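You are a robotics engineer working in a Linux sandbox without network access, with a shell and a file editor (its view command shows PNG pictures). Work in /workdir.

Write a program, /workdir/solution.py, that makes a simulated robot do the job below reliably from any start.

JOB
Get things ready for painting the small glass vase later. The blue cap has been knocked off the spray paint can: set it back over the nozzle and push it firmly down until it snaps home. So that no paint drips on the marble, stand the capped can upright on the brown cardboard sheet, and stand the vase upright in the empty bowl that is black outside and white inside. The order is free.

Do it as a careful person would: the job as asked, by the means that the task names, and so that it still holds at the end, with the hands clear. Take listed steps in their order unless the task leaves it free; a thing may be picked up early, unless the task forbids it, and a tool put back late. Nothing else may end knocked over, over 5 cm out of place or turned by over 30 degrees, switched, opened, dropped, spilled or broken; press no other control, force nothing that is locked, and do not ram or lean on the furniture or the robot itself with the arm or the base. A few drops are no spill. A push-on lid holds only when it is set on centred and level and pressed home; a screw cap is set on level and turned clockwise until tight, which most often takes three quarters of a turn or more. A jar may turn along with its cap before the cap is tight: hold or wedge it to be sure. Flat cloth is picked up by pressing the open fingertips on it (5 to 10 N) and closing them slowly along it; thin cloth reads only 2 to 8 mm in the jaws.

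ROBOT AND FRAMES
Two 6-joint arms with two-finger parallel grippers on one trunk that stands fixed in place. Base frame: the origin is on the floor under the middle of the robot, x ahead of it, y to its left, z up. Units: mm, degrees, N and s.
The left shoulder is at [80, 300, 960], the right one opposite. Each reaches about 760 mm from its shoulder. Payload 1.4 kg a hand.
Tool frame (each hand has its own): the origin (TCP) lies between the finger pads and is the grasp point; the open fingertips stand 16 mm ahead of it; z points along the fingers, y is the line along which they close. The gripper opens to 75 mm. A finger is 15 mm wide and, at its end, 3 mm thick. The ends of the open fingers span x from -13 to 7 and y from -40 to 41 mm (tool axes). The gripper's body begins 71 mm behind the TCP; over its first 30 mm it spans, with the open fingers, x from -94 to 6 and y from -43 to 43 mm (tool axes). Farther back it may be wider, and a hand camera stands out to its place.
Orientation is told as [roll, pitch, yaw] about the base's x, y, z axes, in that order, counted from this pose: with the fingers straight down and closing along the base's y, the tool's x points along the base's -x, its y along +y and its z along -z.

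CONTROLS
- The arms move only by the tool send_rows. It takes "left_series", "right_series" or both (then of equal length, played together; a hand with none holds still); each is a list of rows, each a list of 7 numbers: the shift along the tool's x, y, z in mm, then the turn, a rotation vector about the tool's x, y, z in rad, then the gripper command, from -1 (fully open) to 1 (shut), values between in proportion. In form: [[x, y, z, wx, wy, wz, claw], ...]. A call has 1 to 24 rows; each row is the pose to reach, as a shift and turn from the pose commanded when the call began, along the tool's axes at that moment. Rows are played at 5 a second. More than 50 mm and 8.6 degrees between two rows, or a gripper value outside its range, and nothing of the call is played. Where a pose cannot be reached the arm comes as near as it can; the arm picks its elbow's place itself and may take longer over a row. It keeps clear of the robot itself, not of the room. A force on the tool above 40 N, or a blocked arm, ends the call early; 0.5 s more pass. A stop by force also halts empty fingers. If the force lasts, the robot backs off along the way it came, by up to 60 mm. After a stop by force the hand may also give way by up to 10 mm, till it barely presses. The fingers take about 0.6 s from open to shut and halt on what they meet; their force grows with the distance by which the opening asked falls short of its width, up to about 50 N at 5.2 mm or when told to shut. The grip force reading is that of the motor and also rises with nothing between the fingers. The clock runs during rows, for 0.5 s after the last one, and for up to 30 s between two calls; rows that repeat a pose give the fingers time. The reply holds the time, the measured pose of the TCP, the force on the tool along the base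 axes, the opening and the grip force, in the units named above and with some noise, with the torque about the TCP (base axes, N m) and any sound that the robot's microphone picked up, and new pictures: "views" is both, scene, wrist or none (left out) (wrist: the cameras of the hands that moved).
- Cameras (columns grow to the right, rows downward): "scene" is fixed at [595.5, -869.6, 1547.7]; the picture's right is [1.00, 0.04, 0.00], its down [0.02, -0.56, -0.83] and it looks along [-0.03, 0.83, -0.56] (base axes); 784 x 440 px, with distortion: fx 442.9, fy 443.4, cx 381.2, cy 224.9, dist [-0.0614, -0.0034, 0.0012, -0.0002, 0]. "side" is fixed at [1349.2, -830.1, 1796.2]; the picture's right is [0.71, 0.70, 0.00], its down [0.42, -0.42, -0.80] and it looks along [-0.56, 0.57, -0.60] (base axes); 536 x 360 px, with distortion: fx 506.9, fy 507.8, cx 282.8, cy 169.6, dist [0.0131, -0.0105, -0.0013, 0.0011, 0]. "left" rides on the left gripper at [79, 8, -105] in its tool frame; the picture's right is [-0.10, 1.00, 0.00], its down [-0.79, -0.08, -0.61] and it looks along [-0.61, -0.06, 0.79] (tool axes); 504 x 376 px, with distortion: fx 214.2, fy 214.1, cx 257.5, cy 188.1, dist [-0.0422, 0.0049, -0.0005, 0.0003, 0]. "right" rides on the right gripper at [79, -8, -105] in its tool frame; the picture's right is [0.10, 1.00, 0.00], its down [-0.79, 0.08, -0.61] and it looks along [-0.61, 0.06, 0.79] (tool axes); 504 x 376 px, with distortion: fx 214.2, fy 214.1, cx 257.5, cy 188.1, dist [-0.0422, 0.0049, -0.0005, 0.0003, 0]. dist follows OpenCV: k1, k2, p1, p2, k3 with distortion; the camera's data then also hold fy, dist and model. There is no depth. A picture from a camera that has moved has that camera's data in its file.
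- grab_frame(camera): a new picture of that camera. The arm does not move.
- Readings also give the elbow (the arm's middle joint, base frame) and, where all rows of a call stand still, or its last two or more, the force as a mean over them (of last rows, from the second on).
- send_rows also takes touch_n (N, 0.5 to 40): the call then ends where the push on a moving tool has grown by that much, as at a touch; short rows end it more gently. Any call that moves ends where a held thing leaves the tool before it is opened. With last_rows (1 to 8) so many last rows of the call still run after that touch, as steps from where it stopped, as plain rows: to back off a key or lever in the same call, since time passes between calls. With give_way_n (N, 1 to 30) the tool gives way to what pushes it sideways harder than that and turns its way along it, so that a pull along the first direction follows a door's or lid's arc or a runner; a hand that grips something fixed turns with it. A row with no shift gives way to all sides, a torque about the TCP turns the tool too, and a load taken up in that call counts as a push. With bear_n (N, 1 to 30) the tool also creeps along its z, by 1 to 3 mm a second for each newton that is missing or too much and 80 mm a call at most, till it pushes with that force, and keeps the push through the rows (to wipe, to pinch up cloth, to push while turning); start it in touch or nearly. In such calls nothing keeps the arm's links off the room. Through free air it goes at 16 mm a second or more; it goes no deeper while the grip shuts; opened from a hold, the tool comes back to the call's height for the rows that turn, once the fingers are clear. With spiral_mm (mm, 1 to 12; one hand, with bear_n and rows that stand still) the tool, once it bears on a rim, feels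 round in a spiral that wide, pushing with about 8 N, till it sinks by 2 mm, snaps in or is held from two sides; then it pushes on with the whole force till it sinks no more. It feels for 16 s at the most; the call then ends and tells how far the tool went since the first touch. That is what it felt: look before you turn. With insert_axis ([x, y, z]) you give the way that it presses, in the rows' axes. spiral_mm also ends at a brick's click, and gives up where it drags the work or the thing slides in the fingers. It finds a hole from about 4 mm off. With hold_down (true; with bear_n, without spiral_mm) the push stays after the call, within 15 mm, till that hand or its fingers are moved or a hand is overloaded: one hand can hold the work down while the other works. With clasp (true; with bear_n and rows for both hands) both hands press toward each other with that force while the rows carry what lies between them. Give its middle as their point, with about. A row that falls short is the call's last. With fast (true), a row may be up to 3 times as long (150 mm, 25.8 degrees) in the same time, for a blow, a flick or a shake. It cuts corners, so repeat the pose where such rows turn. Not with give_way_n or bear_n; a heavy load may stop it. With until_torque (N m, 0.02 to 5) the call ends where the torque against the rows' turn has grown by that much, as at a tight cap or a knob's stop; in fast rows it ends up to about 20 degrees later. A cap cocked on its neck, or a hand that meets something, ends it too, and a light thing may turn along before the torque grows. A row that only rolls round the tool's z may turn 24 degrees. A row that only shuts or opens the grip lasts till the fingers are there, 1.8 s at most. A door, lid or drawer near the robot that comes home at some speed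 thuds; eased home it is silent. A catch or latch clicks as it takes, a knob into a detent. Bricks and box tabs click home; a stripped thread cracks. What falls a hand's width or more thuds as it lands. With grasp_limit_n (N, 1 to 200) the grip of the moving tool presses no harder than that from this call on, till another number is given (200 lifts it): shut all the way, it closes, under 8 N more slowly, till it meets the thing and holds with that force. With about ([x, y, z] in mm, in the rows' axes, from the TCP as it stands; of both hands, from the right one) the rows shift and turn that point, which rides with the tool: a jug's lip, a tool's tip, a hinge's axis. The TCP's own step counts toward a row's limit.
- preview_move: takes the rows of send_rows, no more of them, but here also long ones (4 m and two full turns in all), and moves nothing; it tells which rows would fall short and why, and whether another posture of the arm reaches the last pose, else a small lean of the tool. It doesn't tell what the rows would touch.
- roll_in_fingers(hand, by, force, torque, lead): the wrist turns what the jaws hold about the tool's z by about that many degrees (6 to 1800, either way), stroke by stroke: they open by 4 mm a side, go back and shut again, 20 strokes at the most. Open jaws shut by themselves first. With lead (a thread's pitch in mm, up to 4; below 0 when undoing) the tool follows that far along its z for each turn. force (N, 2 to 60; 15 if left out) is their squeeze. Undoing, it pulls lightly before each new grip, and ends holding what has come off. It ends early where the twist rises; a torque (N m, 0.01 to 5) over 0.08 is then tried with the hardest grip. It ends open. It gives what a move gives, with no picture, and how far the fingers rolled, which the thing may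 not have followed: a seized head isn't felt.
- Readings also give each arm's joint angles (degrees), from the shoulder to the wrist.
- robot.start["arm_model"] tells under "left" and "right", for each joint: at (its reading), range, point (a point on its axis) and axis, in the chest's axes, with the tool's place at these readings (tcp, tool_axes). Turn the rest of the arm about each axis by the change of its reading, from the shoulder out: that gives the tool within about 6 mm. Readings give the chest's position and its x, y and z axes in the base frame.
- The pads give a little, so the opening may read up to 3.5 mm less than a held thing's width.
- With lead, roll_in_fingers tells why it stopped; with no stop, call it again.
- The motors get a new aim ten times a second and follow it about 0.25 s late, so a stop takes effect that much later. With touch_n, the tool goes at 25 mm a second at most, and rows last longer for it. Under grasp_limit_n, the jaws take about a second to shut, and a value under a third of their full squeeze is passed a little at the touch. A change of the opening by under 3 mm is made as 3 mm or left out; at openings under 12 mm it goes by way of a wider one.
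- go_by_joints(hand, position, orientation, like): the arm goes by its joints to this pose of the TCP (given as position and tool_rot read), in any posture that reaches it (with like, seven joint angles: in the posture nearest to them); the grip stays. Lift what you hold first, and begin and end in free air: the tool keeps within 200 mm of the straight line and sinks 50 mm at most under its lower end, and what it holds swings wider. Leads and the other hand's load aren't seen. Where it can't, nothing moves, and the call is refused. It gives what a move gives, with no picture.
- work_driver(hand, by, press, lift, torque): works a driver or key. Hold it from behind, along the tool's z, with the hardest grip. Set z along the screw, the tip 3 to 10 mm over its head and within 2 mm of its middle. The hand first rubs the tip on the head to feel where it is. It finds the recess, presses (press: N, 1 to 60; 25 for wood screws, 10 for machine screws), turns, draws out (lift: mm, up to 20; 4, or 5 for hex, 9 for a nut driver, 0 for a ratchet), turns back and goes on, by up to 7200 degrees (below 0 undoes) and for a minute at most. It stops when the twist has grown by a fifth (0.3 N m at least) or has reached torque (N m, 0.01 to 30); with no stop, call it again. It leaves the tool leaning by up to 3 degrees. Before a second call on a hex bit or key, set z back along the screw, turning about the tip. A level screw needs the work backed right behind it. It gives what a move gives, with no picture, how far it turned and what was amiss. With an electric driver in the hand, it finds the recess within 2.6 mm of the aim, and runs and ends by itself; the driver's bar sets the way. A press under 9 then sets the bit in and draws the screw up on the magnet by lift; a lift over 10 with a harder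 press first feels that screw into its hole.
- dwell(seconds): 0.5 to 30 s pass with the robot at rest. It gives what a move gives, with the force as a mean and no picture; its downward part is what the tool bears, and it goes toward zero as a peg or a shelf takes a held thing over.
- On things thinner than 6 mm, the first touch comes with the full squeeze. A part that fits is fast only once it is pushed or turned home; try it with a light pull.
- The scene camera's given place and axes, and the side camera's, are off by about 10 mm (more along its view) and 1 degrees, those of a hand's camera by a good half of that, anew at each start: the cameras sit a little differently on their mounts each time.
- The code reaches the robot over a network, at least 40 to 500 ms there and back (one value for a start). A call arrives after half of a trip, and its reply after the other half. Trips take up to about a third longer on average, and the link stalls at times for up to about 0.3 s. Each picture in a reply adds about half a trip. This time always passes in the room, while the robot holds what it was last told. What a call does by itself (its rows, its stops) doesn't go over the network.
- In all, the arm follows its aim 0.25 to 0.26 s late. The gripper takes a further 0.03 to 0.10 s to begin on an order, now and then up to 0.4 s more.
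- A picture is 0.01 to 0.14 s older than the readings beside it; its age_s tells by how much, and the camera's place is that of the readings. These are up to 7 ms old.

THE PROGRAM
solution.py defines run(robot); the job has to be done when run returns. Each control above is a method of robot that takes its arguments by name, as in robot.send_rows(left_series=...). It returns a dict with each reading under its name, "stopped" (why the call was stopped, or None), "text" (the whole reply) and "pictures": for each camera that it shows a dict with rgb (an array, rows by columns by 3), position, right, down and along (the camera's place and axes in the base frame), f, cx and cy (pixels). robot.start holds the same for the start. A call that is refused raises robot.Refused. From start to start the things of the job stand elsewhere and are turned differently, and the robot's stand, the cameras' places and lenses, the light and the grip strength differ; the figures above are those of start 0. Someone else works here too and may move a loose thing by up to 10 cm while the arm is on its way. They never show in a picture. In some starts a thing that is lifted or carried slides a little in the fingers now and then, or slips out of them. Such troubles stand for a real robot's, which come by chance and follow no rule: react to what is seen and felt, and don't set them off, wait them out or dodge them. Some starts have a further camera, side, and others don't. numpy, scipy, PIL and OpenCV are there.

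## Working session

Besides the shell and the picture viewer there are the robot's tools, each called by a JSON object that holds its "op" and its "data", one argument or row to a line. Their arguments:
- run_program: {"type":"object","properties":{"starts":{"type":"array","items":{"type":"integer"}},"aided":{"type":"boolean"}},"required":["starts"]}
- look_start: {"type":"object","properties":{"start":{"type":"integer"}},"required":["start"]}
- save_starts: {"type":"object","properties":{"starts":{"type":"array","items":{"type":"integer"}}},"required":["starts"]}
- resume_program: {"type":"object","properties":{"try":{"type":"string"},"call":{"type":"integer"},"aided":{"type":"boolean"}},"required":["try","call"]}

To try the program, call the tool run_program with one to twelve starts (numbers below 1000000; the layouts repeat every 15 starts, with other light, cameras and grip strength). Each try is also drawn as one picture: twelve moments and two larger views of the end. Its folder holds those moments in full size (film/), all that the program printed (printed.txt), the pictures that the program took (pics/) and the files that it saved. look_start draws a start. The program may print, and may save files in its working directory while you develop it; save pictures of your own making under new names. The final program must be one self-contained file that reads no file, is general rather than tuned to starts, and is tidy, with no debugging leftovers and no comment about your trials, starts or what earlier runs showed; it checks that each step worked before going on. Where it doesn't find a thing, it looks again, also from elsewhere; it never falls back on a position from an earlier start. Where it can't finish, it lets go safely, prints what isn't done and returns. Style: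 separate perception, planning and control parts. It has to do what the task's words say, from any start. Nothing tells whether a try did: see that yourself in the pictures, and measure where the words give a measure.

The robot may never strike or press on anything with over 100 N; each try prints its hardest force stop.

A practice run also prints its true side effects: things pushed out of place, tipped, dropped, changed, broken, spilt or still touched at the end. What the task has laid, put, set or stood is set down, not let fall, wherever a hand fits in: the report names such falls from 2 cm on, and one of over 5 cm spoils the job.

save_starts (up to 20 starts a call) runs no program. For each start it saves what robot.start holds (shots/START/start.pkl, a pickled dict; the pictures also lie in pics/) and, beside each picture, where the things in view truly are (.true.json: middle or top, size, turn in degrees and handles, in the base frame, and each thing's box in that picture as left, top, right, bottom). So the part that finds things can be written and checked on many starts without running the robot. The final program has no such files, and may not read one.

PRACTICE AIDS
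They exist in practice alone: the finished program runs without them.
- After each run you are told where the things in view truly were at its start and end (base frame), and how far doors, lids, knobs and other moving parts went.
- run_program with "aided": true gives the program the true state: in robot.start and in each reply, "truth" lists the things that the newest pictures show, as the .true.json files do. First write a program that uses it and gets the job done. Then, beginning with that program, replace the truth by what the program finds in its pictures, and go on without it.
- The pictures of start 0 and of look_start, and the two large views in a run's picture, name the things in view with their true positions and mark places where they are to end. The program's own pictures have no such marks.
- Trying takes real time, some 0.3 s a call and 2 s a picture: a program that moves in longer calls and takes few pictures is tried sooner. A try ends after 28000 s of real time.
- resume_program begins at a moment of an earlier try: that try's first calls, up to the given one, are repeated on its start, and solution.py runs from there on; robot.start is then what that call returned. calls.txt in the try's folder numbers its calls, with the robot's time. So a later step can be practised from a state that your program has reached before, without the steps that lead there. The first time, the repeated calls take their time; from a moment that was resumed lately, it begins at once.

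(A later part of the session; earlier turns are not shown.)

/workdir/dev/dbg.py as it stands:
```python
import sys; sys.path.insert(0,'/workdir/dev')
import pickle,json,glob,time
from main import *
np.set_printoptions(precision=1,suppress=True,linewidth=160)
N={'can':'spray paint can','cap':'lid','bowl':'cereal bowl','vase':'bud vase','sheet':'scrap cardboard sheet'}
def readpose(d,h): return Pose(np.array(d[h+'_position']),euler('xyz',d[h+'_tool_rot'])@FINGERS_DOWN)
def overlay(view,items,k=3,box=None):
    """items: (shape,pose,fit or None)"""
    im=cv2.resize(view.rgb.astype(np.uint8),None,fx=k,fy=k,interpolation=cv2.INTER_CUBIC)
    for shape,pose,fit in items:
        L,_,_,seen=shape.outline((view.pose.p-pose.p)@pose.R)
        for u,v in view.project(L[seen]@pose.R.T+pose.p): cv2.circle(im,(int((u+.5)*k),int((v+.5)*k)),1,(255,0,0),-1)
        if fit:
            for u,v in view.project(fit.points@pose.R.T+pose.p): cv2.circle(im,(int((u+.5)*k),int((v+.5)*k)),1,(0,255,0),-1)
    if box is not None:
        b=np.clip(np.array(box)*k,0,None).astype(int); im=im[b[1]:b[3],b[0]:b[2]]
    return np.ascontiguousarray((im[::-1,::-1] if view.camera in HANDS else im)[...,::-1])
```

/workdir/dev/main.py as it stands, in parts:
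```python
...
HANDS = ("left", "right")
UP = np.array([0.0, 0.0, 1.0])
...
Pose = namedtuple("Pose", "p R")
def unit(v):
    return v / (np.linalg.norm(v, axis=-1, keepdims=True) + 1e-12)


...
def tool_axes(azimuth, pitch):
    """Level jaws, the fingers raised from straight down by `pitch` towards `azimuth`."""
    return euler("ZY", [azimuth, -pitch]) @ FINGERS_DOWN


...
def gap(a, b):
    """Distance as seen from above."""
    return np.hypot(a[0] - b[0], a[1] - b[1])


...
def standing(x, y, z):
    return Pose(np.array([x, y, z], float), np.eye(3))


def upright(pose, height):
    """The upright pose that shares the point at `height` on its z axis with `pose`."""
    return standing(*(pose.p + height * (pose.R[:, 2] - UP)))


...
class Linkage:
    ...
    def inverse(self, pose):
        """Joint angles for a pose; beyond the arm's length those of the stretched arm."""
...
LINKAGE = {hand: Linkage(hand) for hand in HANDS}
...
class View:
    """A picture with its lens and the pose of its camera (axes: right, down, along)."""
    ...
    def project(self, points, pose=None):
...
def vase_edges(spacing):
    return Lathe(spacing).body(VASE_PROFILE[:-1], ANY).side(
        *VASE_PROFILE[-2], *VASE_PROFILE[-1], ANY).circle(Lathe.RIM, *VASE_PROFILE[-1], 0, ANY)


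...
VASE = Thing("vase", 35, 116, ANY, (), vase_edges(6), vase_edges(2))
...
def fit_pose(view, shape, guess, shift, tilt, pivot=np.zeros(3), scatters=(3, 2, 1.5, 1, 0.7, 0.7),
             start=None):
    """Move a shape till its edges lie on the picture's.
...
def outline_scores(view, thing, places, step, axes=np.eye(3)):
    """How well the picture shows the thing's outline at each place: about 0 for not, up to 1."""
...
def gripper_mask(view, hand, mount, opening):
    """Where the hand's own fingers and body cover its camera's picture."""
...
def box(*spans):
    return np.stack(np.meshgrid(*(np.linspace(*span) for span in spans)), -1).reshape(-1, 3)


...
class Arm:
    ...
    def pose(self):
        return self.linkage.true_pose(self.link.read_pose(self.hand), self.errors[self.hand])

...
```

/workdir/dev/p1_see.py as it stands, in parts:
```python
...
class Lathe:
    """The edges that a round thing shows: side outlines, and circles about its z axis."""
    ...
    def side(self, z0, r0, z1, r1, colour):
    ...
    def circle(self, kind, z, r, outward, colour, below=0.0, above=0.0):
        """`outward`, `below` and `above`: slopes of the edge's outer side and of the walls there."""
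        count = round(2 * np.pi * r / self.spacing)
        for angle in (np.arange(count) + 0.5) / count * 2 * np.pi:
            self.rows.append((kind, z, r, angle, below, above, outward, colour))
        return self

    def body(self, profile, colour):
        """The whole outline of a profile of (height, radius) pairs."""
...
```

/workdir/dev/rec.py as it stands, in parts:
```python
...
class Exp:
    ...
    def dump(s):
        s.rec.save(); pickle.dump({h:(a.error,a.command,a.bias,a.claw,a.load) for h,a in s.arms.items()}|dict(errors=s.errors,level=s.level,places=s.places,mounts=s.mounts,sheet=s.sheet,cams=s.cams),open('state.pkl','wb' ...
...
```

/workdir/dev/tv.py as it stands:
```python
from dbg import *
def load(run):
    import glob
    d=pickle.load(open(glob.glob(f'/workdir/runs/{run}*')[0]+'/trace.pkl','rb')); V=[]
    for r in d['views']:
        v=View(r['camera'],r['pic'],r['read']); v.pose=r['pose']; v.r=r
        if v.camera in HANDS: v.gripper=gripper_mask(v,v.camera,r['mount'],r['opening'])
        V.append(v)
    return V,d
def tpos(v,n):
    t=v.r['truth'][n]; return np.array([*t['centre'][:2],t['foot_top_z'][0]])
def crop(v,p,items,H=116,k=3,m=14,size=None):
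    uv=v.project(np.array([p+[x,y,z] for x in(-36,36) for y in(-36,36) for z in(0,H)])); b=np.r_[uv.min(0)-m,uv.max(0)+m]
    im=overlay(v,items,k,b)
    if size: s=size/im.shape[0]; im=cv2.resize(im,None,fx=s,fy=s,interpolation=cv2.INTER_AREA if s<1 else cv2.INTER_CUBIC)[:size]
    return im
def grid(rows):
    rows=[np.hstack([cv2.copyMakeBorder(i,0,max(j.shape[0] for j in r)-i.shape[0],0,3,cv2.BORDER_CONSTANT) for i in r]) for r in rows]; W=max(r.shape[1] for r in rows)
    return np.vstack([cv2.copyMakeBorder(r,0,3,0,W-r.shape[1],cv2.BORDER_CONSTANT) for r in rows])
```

View /workdir/dev/a1.png

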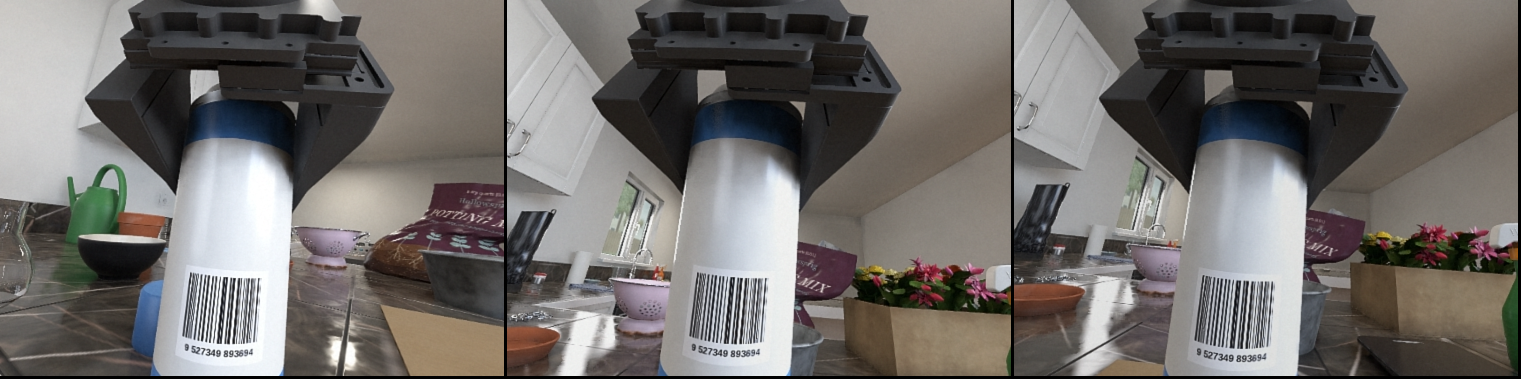

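```bash
cd /workdir/dev; cat > a1.py <<'EOF'
from tv import *
rows=[[],[]]
for run,ids in (('016_start1',(93,94,95)),('016_start3',None)):
    V,d=load(run)
    if ids is None:
        ids=[i for i,v in enumerate(V) if v.camera=='left' and 'vase' in v.r['poses'] and gap(v.pose.p,v.r['poses']['vase'].p)<200 and v.r['opening']>70][:2]
    for i in ids:
        v=V[i]; p=V[i+1].r['poses']['vase'].p
        rows[0].append(crop(v,p,[],k=4,m=0,size=500)); rows[1].append(crop(v,p,[(VASE.fine,standing(*p),None)],k=4,m=0,size=500))
cv2.imwrite('/workdir/dev/a1.png',grid(rows))
EOF
python3 a1.py
```

```text
Traceback (most recent call last):
  File "/workdir/dev/a1.py", line 9, in <module>
    rows[0].append(crop(v,p,[],k=4,m=0,size=500)); rows[1].append(crop(v,p,[(VASE.fine,standing(*p),None)],k=4,m=0,size=500))
                   ~~~~^^^^^^^^^^^^^^^^^^^^^^^^^
  File "/workdir/dev/tv.py", line 15, in crop
    if size: s=size/im.shape[0]; im=cv2.resize(im,None,fx=s,fy=s,interpolation=cv2.INTER_AREA if s<1 else cv2.INTER_CUBIC)[:size]
                                    ~~~~~~~~~~^^^^^^^^^^^^^^^^^^^^^^^^^^^^^^^^^^^^^^^^^^^^^^^^^^^^^^^^^^^^^^^^^^^^^^^^^^^^
cv2.error: OpenCV(4.12.0) /io/opencv/modules/imgproc/src/resize.cpp:4208: error: (-215:Assertion failed) !ssize.empty() in function 'resize'
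```

View /workdir/dev/a1.png

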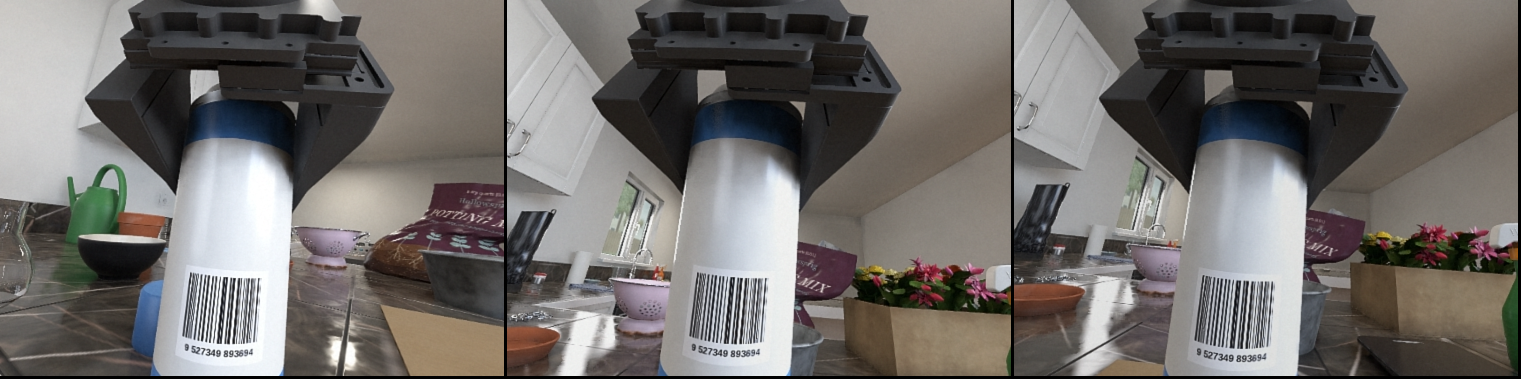

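```bash
cd /workdir/dev; cat > a1.py <<'EOF'
from tv import *
rows=[[],[]]
for run,ids in (('016_start1',(93,94,95)),('016_start3',None)):
    V,d=load(run)
    if ids is None:
        ids=[i for i,v in enumerate(V[:-1]) if 'vase' in v.r['poses'] and v.camera in HANDS and 60<(v.r['poses']['vase'].p+[0,0,58]-v.pose.p)@v.pose.R[:,2]<200 and gap(v.pose.p,v.r['poses']['vase'].p)<200 and v.r['opening']>70][:2]
    for i in ids:
        v=V[i]; p=V[i+1].r['poses']['vase'].p
        rows[0].append(crop(v,p,[],k=4,m=0,size=500)); rows[1].append(crop(v,p,[(VASE.fine,standing(*p),None)],k=4,m=0,size=500))
cv2.imwrite('/workdir/dev/a1.png',grid(rows)); print('ok')
EOF
python3 a1.py
```

```text
Traceback (most recent call last):
  File "/workdir/dev/a1.py", line 9, in <module>
    rows[0].append(crop(v,p,[],k=4,m=0,size=500)); rows[1].append(crop(v,p,[(VASE.fine,standing(*p),None)],k=4,m=0,size=500))
                   ~~~~^^^^^^^^^^^^^^^^^^^^^^^^^
  File "/workdir/dev/tv.py", line 15, in crop
    if size: s=size/im.shape[0]; im=cv2.resize(im,None,fx=s,fy=s,interpolation=cv2.INTER_AREA if s<1 else cv2.INTER_CUBIC)[:size]
                                    ~~~~~~~~~~^^^^^^^^^^^^^^^^^^^^^^^^^^^^^^^^^^^^^^^^^^^^^^^^^^^^^^^^^^^^^^^^^^^^^^^^^^^^
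cv2.error: OpenCV(4.12.0) /io/opencv/modules/imgproc/src/resize.cpp:4208: error: (-215:Assertion failed) !ssize.empty() in function 'resize'
```

```bash
cd /workdir/dev; sed -i "s#glob.glob(f'/workdir/runs/{run}\*')\[0\]#glob.glob(f'/workdir/runs/{run}')[0]#" tv.py; python3 a1.py
```

```text
ok
```

View /workdir/dev/a1.png

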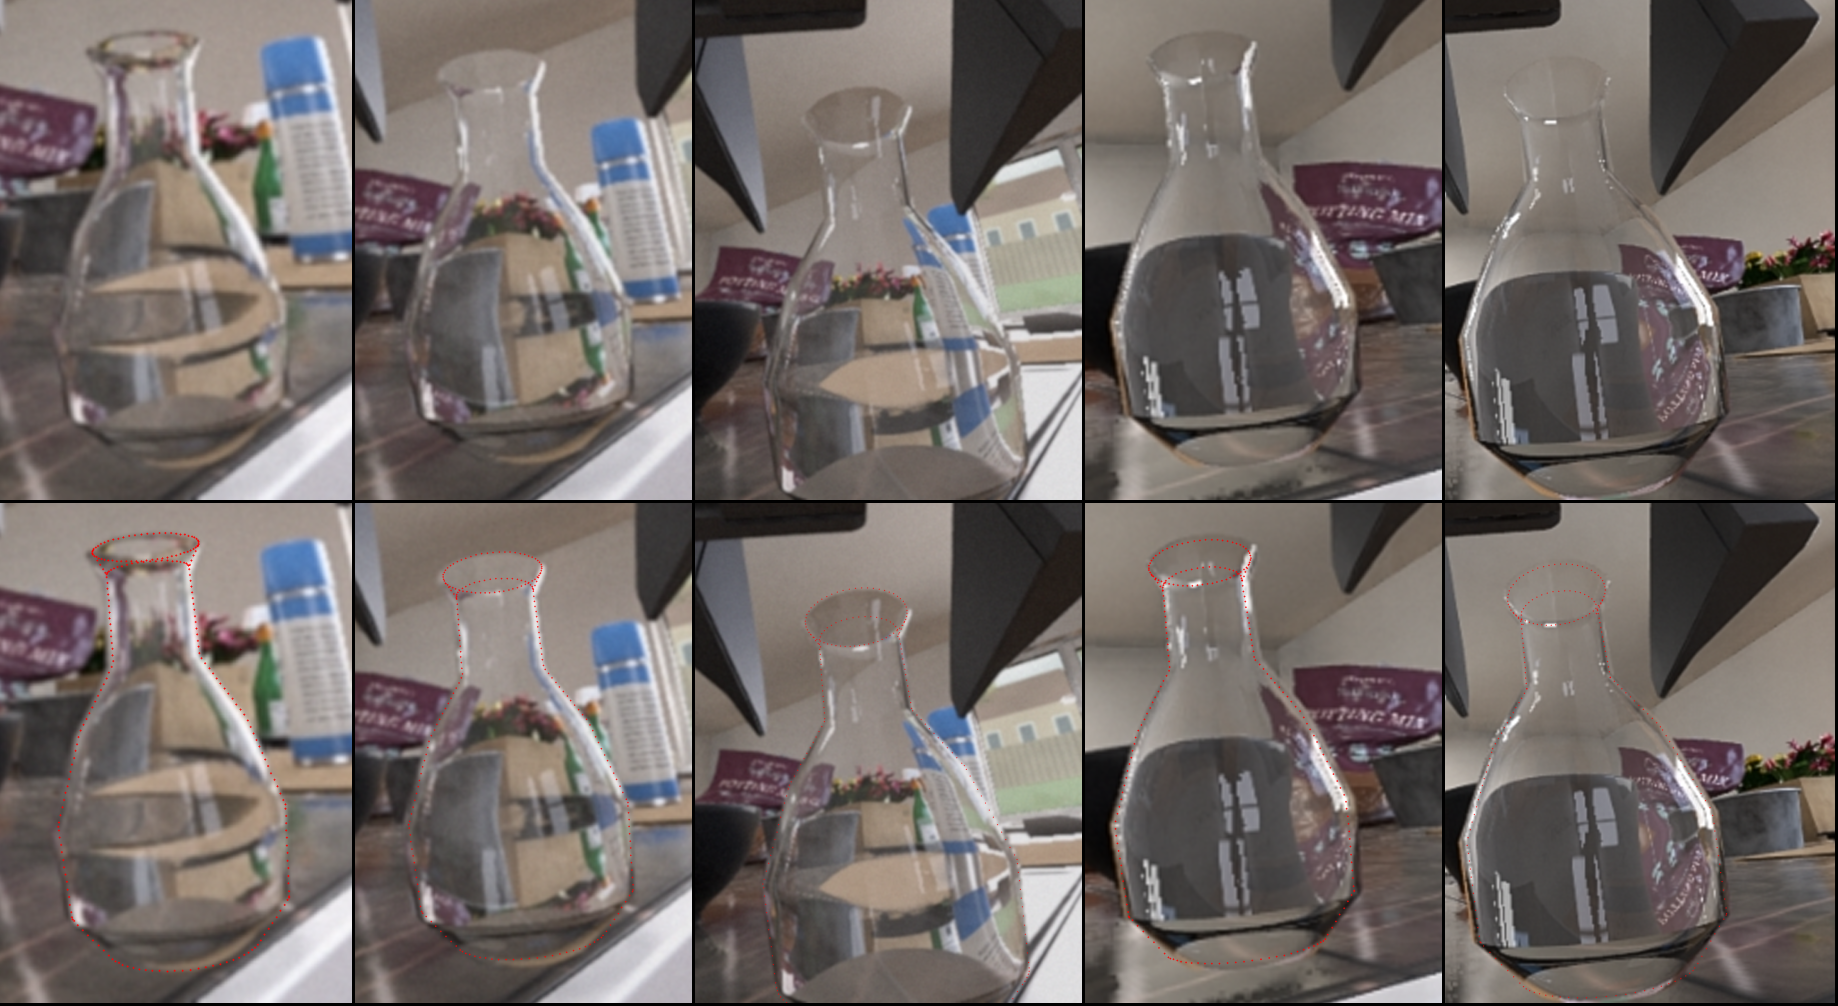

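```bash
cd /workdir/dev; cat > a3.py <<'EOF'
from tv import *
import itertools
S=[]
for run in ('015_start4','016_start0','016_start1','016_start3','016_start7','016_start11','016_start13'):
    V,d=load(run); seen=set()
    for i,v in enumerate(V):
        t=v.r['truth']['vase']
        if v.camera not in HANDS or not t or v.r['opening']<70 or t['tilt']>1 or t['foot_top_z'][0]!=910 or i<8: continue
        p=tpos(v,'vase'); loc=(p+[0,0,58]-v.pose.p)@v.pose.R
        pitch=np.degrees(np.arccos(-(v.pose.R@v.r['mount'].R.T)[2,2]))
        if not(60<loc[2]<380 and abs(loc[0])<0.3*loc[2] and pitch>58): continue
        key=tuple(np.round(np.r_[v.pose.p,p]/12))
        if key in seen: continue
        seen.add(key); S.append((run,i,v.r,p,pitch))
pickle.dump(S,open('vaseviews.pkl','wb')); print(len(S))
EOF
python3 a3.py; cat > a4.py <<'EOF'
from tv import *
import main as M
S=pickle.load(open('vaseviews.pkl','rb'))
def mk(r):
    v=View(r['camera'],r['pic'],r['read']); v.pose=r['pose']; v.r=r; v.gripper=gripper_mask(v,v.camera,r['mount'],r['opening']); return v
T=VASE._replace(coarse=vase_edges(4))
if __name__=='__main__':
  for run,i,r,p,pitch in S:
    v=mk(r); f=unit((p-v.pose.p)*[1,1,0]); s=np.cross(UP,f)
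    g=box((-40,40,21),(-12,12,25),(-6,6,7)); pl=p+g@np.array([f,s,UP])
    sc=outline_scores(v,T,pl,1); k=sc.argmax(); far=abs(g[:,0]-g[k,0])>=12
    uv=v.project(p[None]-22*f)[0]
    fit=fit_pose(v,VASE.fine,standing(*pl[k]),(8,8,3),0.7,58*UP)
    print(run[4:],i,'p%.0f d%.0f h%.0f footrow %.0f'%(pitch,gap(p,v.pose.p),v.pose.p[2]-910,uv[1]),g[k],'%.2f 2nd %.2f at %.0f'%(sc[k],sc[far].max(),g[far][sc[far].argmax(),0]),'fit',(upright(fit.pose,58).p-p)@np.array([f,s,UP]).T if fit else None,'%.2f'%fit.support if fit else '')
EOF
time python3 a4.py | sed 's/  */ /g'
```

```text
75
start4 31 p65 d374 h143 footrow 47 [12. -4. 2.] 0.42 2nd 0.40 at 24 fit [ 9.8 -4.1 -0.1] 0.56
start4 32 p65 d305 h138 footrow 25 [ 4. -2. 0.] 0.45 2nd 0.42 at 16 fit [ 5.7 -2.4 -1.5] 0.73
start4 33 p65 d261 h106 footrow 35 [ 8. -2. 4.] 0.49 2nd 0.47 at -4 fit [ 8.3 -2.6 2.5] 0.67
start4 34 p65 d202 h76 footrow 41 [ 0. -1. 4.] 0.55 2nd 0.51 at 12 fit [ 0.3 -0.7 4.6] 0.64
start4 35 p66 d168 h56 footrow 49 [0. 0. 6.] 0.59 2nd 0.46 at 12 fit [-0.6 -0.7 5.9] 0.70
start4 36 p65 d112 h53 footrow -2 [0. 0. 6.] 0.47 2nd 0.36 at 12 fit [-0.6 0.5 5.8] 0.58
start4 45 p65 d326 h140 footrow 32 [ 4. -2. 0.] 0.41 2nd 0.41 at 20 fit [ 5.4 -2.1 -1.6] 0.73
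start4 46 p65 d268 h105 footrow 40 [ 8. -3. 4.] 0.49 2nd 0.46 at -4 fit [ 9.5 -2.7 1.9] 0.66
start4 47 p65 d208 h75 footrow 45 [ 0. -4. 4.] 0.55 2nd 0.51 at 12 fit [ 1.3 -3.9 4.2] 0.65
start4 49 p65 d127 h55 footrow 15 [ 0. -1. 6.] 0.46 2nd 0.38 at 12 fit [-0.9 -1.3 6.6] 0.56
start0 89 p80 d305 h109 footrow -43 [12. 8. 0.] 0.50 2nd 0.49 at -8 fit [ 2.3 7.8 -1. ] 0.68
start0 90 p80 d239 h77 footrow -32 [0. 7. 0.] 0.51 2nd 0.50 at 16 fit [-4.6 7. -1.5] 0.76
start0 92 p80 d268 h110 footrow -64 [40. 10. 0.] 0.51 2nd 0.50 at 8 fit [42.6 9.4 -2. ] 0.74
start0 93 p80 d216 h112 footrow -122 [8. 7. 2.] 0.40 2nd 0.39 at 40 fit [-9.2 7. 0.1] 0.74
start0 94 p80 d180 h112 footrow -194 [40. 9. 2.] 0.40 2nd 0.40 at 28 fit [43.3 8.7 0.3] 0.73
start0 95 p81 d153 h81 footrow -152 [16. 6. 6.] 0.50 2nd 0.49 at 40 fit [8.7 6.4 3.9] 0.73
start0 96 p80 d289 h113 footrow -56 [40. 8. -2.] 0.45 2nd 0.45 at 28 fit [41. 8.3 -3.2] 0.73
start1 89 p75 d307 h126 footrow -25 [-4. 1. 0.] 0.54 2nd 0.54 at 8 fit [-1.3 0.4 -1.4] 0.74
start1 90 p75 d235 h92 footrow -24 [-4. 0. 2.] 0.50 2nd 0.50 at 8 fit [-4.3 -0.6 -0.2] 0.65
start1 92 p75 d256 h91 footrow -7 [-4. 0. 2.] 0.48 2nd 0.47 at 8 fit [-0.5 -0.6 0.2] 0.68
start1 93 p75 d214 h63 footrow 10 [4. 0. 2.] 0.60 2nd 0.57 at 16 fit [ 1.9 -0.4 1.8] 0.69
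start1 94 p75 d170 h45 footrow 17 [0. 3. 2.] 0.55 2nd 0.45 at 12 fit [-0.5 1.7 2.8] 0.65
start1 95 p75 d116 h45 footrow -38 [-4. 1. 2.] 0.54 2nd 0.32 at 8 fit [-4.1 1. 1.9] 0.63
start1 105 p75 d306 h128 footrow -27 [0. 1. 0.] 0.54 2nd 0.53 at 16 fit [-1.1 0.3 -1.8] 0.76
start1 106 p75 d255 h93 footrow -9 [ 4. -2. 2.] 0.46 2nd 0.44 at -8 fit [ 1.7 -1. 1. ] 0.66
start1 109 p75 d116 h42 footrow -30 [-4. 1. 2.] 0.53 2nd 0.36 at 8 fit [-4.9 0.8 2.4] 0.68
start1 121 p75 d307 h131 footrow -30 [4. 0. 0.] 0.51 2nd 0.49 at 16 fit [ 0.4 0.3 -1.8] 0.78
start1 122 p75 d257 h92 footrow -7 [ 4. -2. 2.] 0.46 2nd 0.45 at -8 fit [-1.3 -1.6 0.2] 0.66
start1 123 p75 d218 h64 footrow 13 [4. 0. 0.] 0.60 2nd 0.56 at 16 fit [-0.6 -1.2 0.8] 0.68
start1 124 p75 d169 h47 footrow 11 [0. 2. 2.] 0.57 2nd 0.47 at 12 fit [-0.5 1.2 2.5] 0.71
start1 125 p75 d116 h45 footrow -39 [0. 0. 4.] 0.52 2nd 0.35 at -12 fit [-2.5 0.2 2.7] 0.66
start1 137 p74 d315 h129 footrow -22 [0. 1. 0.] 0.49 2nd 0.48 at 12 fit [-0.1 0.8 -1.5] 0.80
start1 138 p75 d259 h93 footrow -8 [ 4. -1. 2.] 0.47 2nd 0.43 at -8 fit [-1. 0.1 1.6] 0.62
start1 139 p75 d215 h64 footrow 11 [0. 0. 2.] 0.60 2nd 0.56 at 16 fit [-0.6 -0.8 1.3] 0.70
start1 140 p75 d171 h48 footrow 13 [0. 1. 2.] 0.57 2nd 0.49 at 12 fit [ 0.2 -0.1 1.9] 0.69
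start1 141 p75 d115 h43 footrow -32 [0. 1. 4.] 0.52 2nd 0.33 at -12 fit [-1.8 0.9 2.9] 0.64
start3 41 p80 d314 h113 footrow -39 [ 4. 11. 2.] 0.50 2nd 0.49 at -8 fit [ 1. 10.1 -1.5] 0.80
start3 42 p80 d277 h76 footrow -8 [12. 8. -2.] 0.50 2nd 0.48 at 24 fit [13.3 10.1 -0.8] 0.80
start3 43 p80 d298 h112 footrow -46 [-4. 8. 0.] 0.55 2nd 0.54 at 12 fit [-4.5 8.5 -0.4] 0.78
start3 44 p80 d266 h80 footrow -17 [12. 9. 2.] 0.45 2nd 0.45 at 0 fit [ 2.9 9.9 -0.5] 0.74
start3 45 p80 d219 h50 footrow 7 [ 8. 11. 2.] 0.58 2nd 0.51 at 20 fit [ 7.1 11. 0.8] 0.74
start3 46 p80 d170 h32 footrow 19 [4. 9. 2.] 0.58 2nd 0.49 at 16 fit [ 5.3 10. 1.9] 0.60
start3 47 p80 d114 h28 footrow -7 [ 4. 11. 2.] 0.47 2nd 0.42 at 16 fit [ 4.9 11.2 2.1] 0.58
start3 61 p79 d210 h50 footrow 6 [ 8. 11. 2.] 0.61 2nd 0.54 at 20 fit [ 7.7 11.2 1.2] 0.76
start7 35 p70 d316 h133 footrow 5 [ 8. -1. -2.] 0.52 2nd 0.52 at 28 fit [ 6.7 -0.6 -2.7] 0.71
start7 36 p69 d248 h96 footrow 14 [ 4. -3. 0.] 0.54 2nd 0.53 at 16 fit [ 2.3 -2.4 -1.3] 0.71
start7 38 p69 d270 h94 footrow 27 [ 8. -3. 0.] 0.56 2nd 0.53 at 24 fit [ 3.5 -2.5 -1.9] 0.71
start7 39 p69 d245 h132 footrow -39 [16. -2. -4.] 0.57 2nd 0.57 at 28 fit [12.1 -3.4 -4.9] 0.69
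start7 44 p70 d205 h68 footrow 29 [ 8. -1. 0.] 0.58 2nd 0.54 at 20 fit [ 3.9 -0.9 -0.9] 0.83
start7 47 p69 d227 h68 footrow 41 [ 8. -1. 0.] 0.56 2nd 0.52 at 20 fit [ 4.4 -1.3 -1.2] 0.80
start7 48 p70 d181 h46 footrow 49 [4. 1. 2.] 0.57 2nd 0.53 at 16 fit [ 2.8 1.6 -0.2] 0.57
start7 49 p70 d127 h45 footrow 8 [4. 0. 2.] 0.53 2nd 0.46 at 16 fit [ 3.5 -0. 2.7] 0.65
start11 42 p65 d225 h206 footrow -125 [-16. -3. 4.] 0.25 2nd 0.24 at 4 fit [-17.1 -3.2 4.2] 0.70
start13 98 p70 d314 h142 footrow -12 [0. 3. 0.] 0.43 2nd 0.41 at 16 fit [-4.5 3.1 -2.8] 0.73
start13 99 p70 d269 h102 footrow 13 [12. 4. 2.] 0.54 2nd 0.51 at 0 fit [13. 4.9 1.1] 0.62
start13 100 p70 d315 h77 footrow 56 [20. 3. 4.] 0.53 2nd 0.51 at 0 fit [21.5 3.3 3.5] 0.75
start13 101 p70 d302 h143 footrow -17 [-4. 3. 2.] 0.45 2nd 0.43 at 8 fit [-8.1 4.1 0.6] 0.66
start13 102 p70 d273 h107 footrow 9 [0. 3. 2.] 0.52 2nd 0.51 at 16 fit [3.3 2.7 1.1] 0.71
start13 103 p70 d213 h80 footrow 9 [4. 2. 4.] 0.50 2nd 0.47 at 20 fit [5.9 1.8 4.1] 0.64
start13 104 p71 d155 h61 footrow -6 [0. 2. 4.] 0.49 2nd 0.42 at 12 fit [0.4 2.1 4.4] 0.62
start13 105 p71 d113 h58 footrow -62 [-4. 4. 4.] 0.49 2nd 0.37 at 8 fit [-5.5 3.7 2.7] 0.58
start13 118 p69 d267 h107 footrow 8 [0. 1. 2.] 0.51 2nd 0.48 at 16 fit [3. 1.4 1.5] 0.70
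start13 119 p70 d213 h81 footrow 8 [4. 2. 4.] 0.49 2nd 0.47 at 16 fit [6.2 2.7 3.9] 0.61
start13 121 p70 d110 h56 footrow -56 [-4. 6. 4.] 0.49 2nd 0.35 at 8 fit [-4.2 5.9 3.5] 0.59
start13 133 p69 d307 h146 footrow -15 [-4. 4. 2.] 0.44 2nd 0.42 at 12 fit [-9. 4.3 0.2] 0.66
start13 134 p69 d273 h107 footrow 11 [0. 3. 2.] 0.53 2nd 0.50 at 12 fit [3. 3.4 0.8] 0.65
start13 135 p70 d213 h79 footrow 12 [0. 4. 2.] 0.48 2nd 0.47 at 12 fit [2.8 4.5 2.4] 0.61
start13 136 p70 d166 h60 footrow 11 [0. 4. 4.] 0.50 2nd 0.43 at 12 fit [0.2 3.7 3.5] 0.62
start13 137 p70 d116 h56 footrow -41 [-4. 6. 4.] 0.51 2nd 0.38 at 8 fit [-3.5 5.9 4.7] 0.67
start13 149 p70 d312 h148 footrow -14 [-4. 3. 2.] 0.44 2nd 0.44 at 8 fit [-9.3 3.9 0.2] 0.65
start13 150 p70 d268 h109 footrow 5 [0. 1. 2.] 0.48 2nd 0.46 at 12 fit [2.9 1. 1.2] 0.66
start13 151 p70 d214 h83 footrow 7 [20. 0. 2.] 0.46 2nd 0.46 at 0 fit [18.8 0.8 0.7] 0.60
start13 152 p70 d154 h58 footrow 4 [0. 3. 4.] 0.52 2nd 0.41 at 12 fit [-1.2 2.7 4.1] 0.59
start13 154 p70 d262 h110 footrow -1 [0. 3. 2.] 0.51 2nd 0.49 at 12 fit [1.6 4.2 1. ] 0.78
start13 155 p70 d215 h81 footrow 9 [0. 4. 4.] 0.45 2nd 0.45 at 12 fit [1.4 4. 3. ] 0.56
real	0m51.341s
user	0m47.658s
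sys	0m3.832s
```

```bash
cd /workdir/dev; cat > a5.py <<'EOF'
from dbg import *
for s in (0,1,3,7,11,13):
    d=pickle.load(open(f'/workdir/runs/016_start{s}/trace.pkl','rb'))
    for h in HANDS:
        Q=np.array([r[h+'_joint angles'] for n,k,r in d['calls'] if h+'_joint angles' in r])[:,[0,1,3,4,5,6]]
        print(s,h,Q.min(0),Q.max(0))
L=LINKAGE['right']
def rmax(z,pitch,q3=32,sw=(0,)):
    best=0
    for s in sw:
        for r in range(400,800,4):
            q=L.inverse(Pose(np.array([60+r,-300,z]),tool_axes(s,pitch)))
            if q[2]>=q3 and min((q-L.LOW).min(),(L.HIGH-q).min())>3: best=max(best,r)
    return best
for name,z in (('cap grasp',943),('cap over',913.5+155.5+50.5+33),('can',1022+28),('vase',997),('vase over',997+88)):
    print(name,[(p,rmax(z,p),rmax(z,p,25),rmax(z,p,32,(24,36))) for p in ((50,54,58,62) if 'cap' in name else (65,70,75,80,85))])
EOF
python3 a5.py; grep -h " cal " ../runs/016_*/trace.txt | sed 's/array//g; s/  */ /g' | cut -c1-135
```

```text
0 left [ -0.4 -55.9  74.6 -22.3  87.9  -2.7] [ 35.4   5.3 146.5  83.1  90.9   0.3]
0 right [ -4.1 -30.   28.2 -17.   46.3 -40.1] [ 37.   54.7 122.   82.3  93.4   1. ]
1 left [-12.8 -30.   66.3 -28.8  30.  -28.3] [ 42.3  29.8 143.4  82.1  91.8   3.1]
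1 right [ -8.8 -35.1  21.1  -0.8  89.7  -0.3] [ 44.7  42.2 130.4  82.2 121.1  16.6]
3 left [ -0.6 -44.9  19.4 -33.9  89.   -4.1] [ 36.4  63.  149.7  82.9  92.1   0.4]
3 right [ -9.4 -29.8  43.3  -7.3  89.4  -2.5] [ 36.8  37.3 122.1  81.1  92.2   0.4]
7 left [-20.2 -41.3  59.  -13.   51.2 -18.3] [ 37.   30.9 139.6  81.1 123.8  14.9]
7 right [ -2.2 -29.9  16.7   3.2  87.4  -0.4] [ 34.9  63.7 118.4  81.3  91.1   3.6]
11 left [-21.7 -31.1  66.6  39.6  39.5 -33.1] [ 42.    3.5 107.2  81.2  90.3   0.3]
11 right [-41.4 -29.9  58.8  -0.6  82.1 -40.6] [ 51.1  32.9 135.   87.6  97.5   0.3]
13 left [ -0.2 -37.9  48.4 -17.4  89.8  -0.6] [ 36.9  33.9 144.7  81.2  93.3   2. ]
13 right [ -4.9 -29.8  36.   -4.1  89.7  -0.4] [ 37.4  50.6 120.1  81.2  93.1   2.3]
cap grasp [(50, 656, 660, 640), (54, 672, 676, 656), (58, 688, 692, 672), (62, 700, 704, 684)]
cap over [(50, 512, 520, 496), (54, 540, 544, 520), (58, 564, 568, 544), (62, 584, 592, 564)]
can [(65, 672, 676, 652), (70, 692, 696, 672), (75, 708, 716, 692), (80, 724, 732, 708), (85, 740, 744, 720)]
vase [(65, 696, 700, 676), (70, 712, 716, 696), (75, 728, 732, 712), (80, 740, 748, 724), (85, 752, 756, 736)]
vase over [(65, 652, 656, 632), (70, 672, 680, 656), (75, 692, 700, 676), (80, 712, 716, 692), (85, 728, 732, 708)]
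 cal 907.2 {'left': ([-0.2, -0.9, 1.3, -2.2, 0.5, 1.9, -4.8, 1.9, 2.7]), 'right': ([-0.6, -0.2, 0.1, -0.2, -2. , 0.1, 4. , -1.6, -1.5])
 cal 909.0 {'left': ([-0.1, -0.4, 0.6, -1.1, -0.5, -0.2, -3.1, 3.6, 2. ]), 'right': ([-0.6, -0.3, -0. , -0.8, -1.4, -1.1, -4.7, -1.8, -
 cal 911.8 {'left': ([-0.2, -0.9, 1.3, 1.1, 1.1, 0.1, -1. , -1.5, 4.1]), 'right': ([-0.1, -0.1, -0.9, 1.6, -1.1, 0.7, 1.2, 0.3, -2.2])}
 cal 909.1 {'left': ([-0.7, -0.3, 0.6, 1. , -1.6, -0.6, 2.1, 3. , 2.4]), 'right': ([-1.2, 0.2, -0.3, 2.5, -2.1, -1.5, 5.2, -0.9, 0.2])}
 cal 908.7 {'left': ([-0.6, -0.1, -0.3, -1.2, -0.1, 4.1, -3.6, 5.3, 0.1]), 'right': ([ 0.1, -0.3, 0.6, 2. , -0.4, 1.4, 11.9, -1.1, 1.7]
 cal 907.4 {'left': ([ -0.6, -0.8, 1.1, -3.8, -0.2, 0.7, -10.4, -5.7, 3.1]), 'right': ([ -0.9, 0.2, -0.6, -5.2, -0.3, -3.7, -19.4, 3.5,
```

```bash
cd /workdir/dev; cat > a6.py <<'EOF'
from a4 import *
def edges(P,sp=3): return Lathe(sp).body(P[:-1],ANY).side(*P[-2],*P[-1],ANY).circle(Lathe.RIM,*P[-1],0,ANY)
near=[(run,i,mk(r),p) for run,i,r,p,pitch in S if gap(p,r['pose'].p)<185 and r['pose'].p[2]<975]
def ev(P):
    T=VASE._replace(coarse=edges(P)); out=[]
    for run,i,v,p in near:
        f=unit((p-v.pose.p)*[1,1,0]); s=np.cross(UP,f); B=np.array([f,s,UP])
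        if (run,i) not in C:
            g=box((-12,12,7),(-4,12,17),(0,6,4)); C[run,i]=g[outline_scores(v,T,p+g@B,1).argmax()]
        g=C[run,i]+box((-6,6,9),(-1,1,5),(-2,2,5)); sc=outline_scores(v,T,p+g@B,0.5); k=sc.argmax(); out.append((gap(p,v.pose.p),*g[k],sc[k]))
    o=np.array(out); a=o[:,0]<140
    return o[:,4].mean(),o[a,1].mean(),o[a,1].std(),o[~a,1].mean(),o[~a,1].std(),o[a,3].mean(),o[~a,3].mean()
C={}
P=np.array(VASE_PROFILE,float); print(len(near),np.round(ev(P),3).tolist())
for dr in (-0.5,0.5,1): print(dr,np.round(ev(P+[0,dr]),3).tolist())
best=ev(P)[0]
for it in range(2):
  for i in range(7):
    for j,st in ((1,0.6),(0,1.5)):
        if j==0 and i in(0,6): continue
        for sg in (1,-1):
            Q=P.copy(); Q[i,j]+=sg*st; e=ev(Q)[0]
            if e>best+0.001: best,P=e,Q; break
  print(P.tolist(),np.round(ev(P),3).tolist(),flush=True)
EOF
time python3 a6.py
```

```text
20 [0.547, -1.727, 2.988, 0.889, 2.258, 3.818, 3.333]
-0.5 [0.552, -2.545, 3.32, -0.111, 2.807, 3.636, 3.222]
0.5 [0.536, -0.364, 3.351, 1.722, 2.347, 3.727, 3.444]
1 [0.519, 0.727, 2.75, 2.722, 2.689, 3.727, 3.222]
[[0.0, 21.4], [10.0, 31.5], [33.0, 34.3], [58.0, 25.9], [78.0, 13.700000000000001], [106.5, 14.9], [116.0, 18.8]] [0.567, -1.727, 2.918, 0.389, 2.447, 3.818, 3.222]
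[[0.0, 20.799999999999997], [10.0, 31.5], [33.0, 34.9], [58.0, 25.9], [78.0, 13.700000000000001], [105.0, 14.9], [116.0, 18.8]] [0.575, -1.455, 2.684, -0.111, 2.458, 3.909, 3.111]
real	1m29.988s
user	1m16.015s
sys	0m13.875s
```

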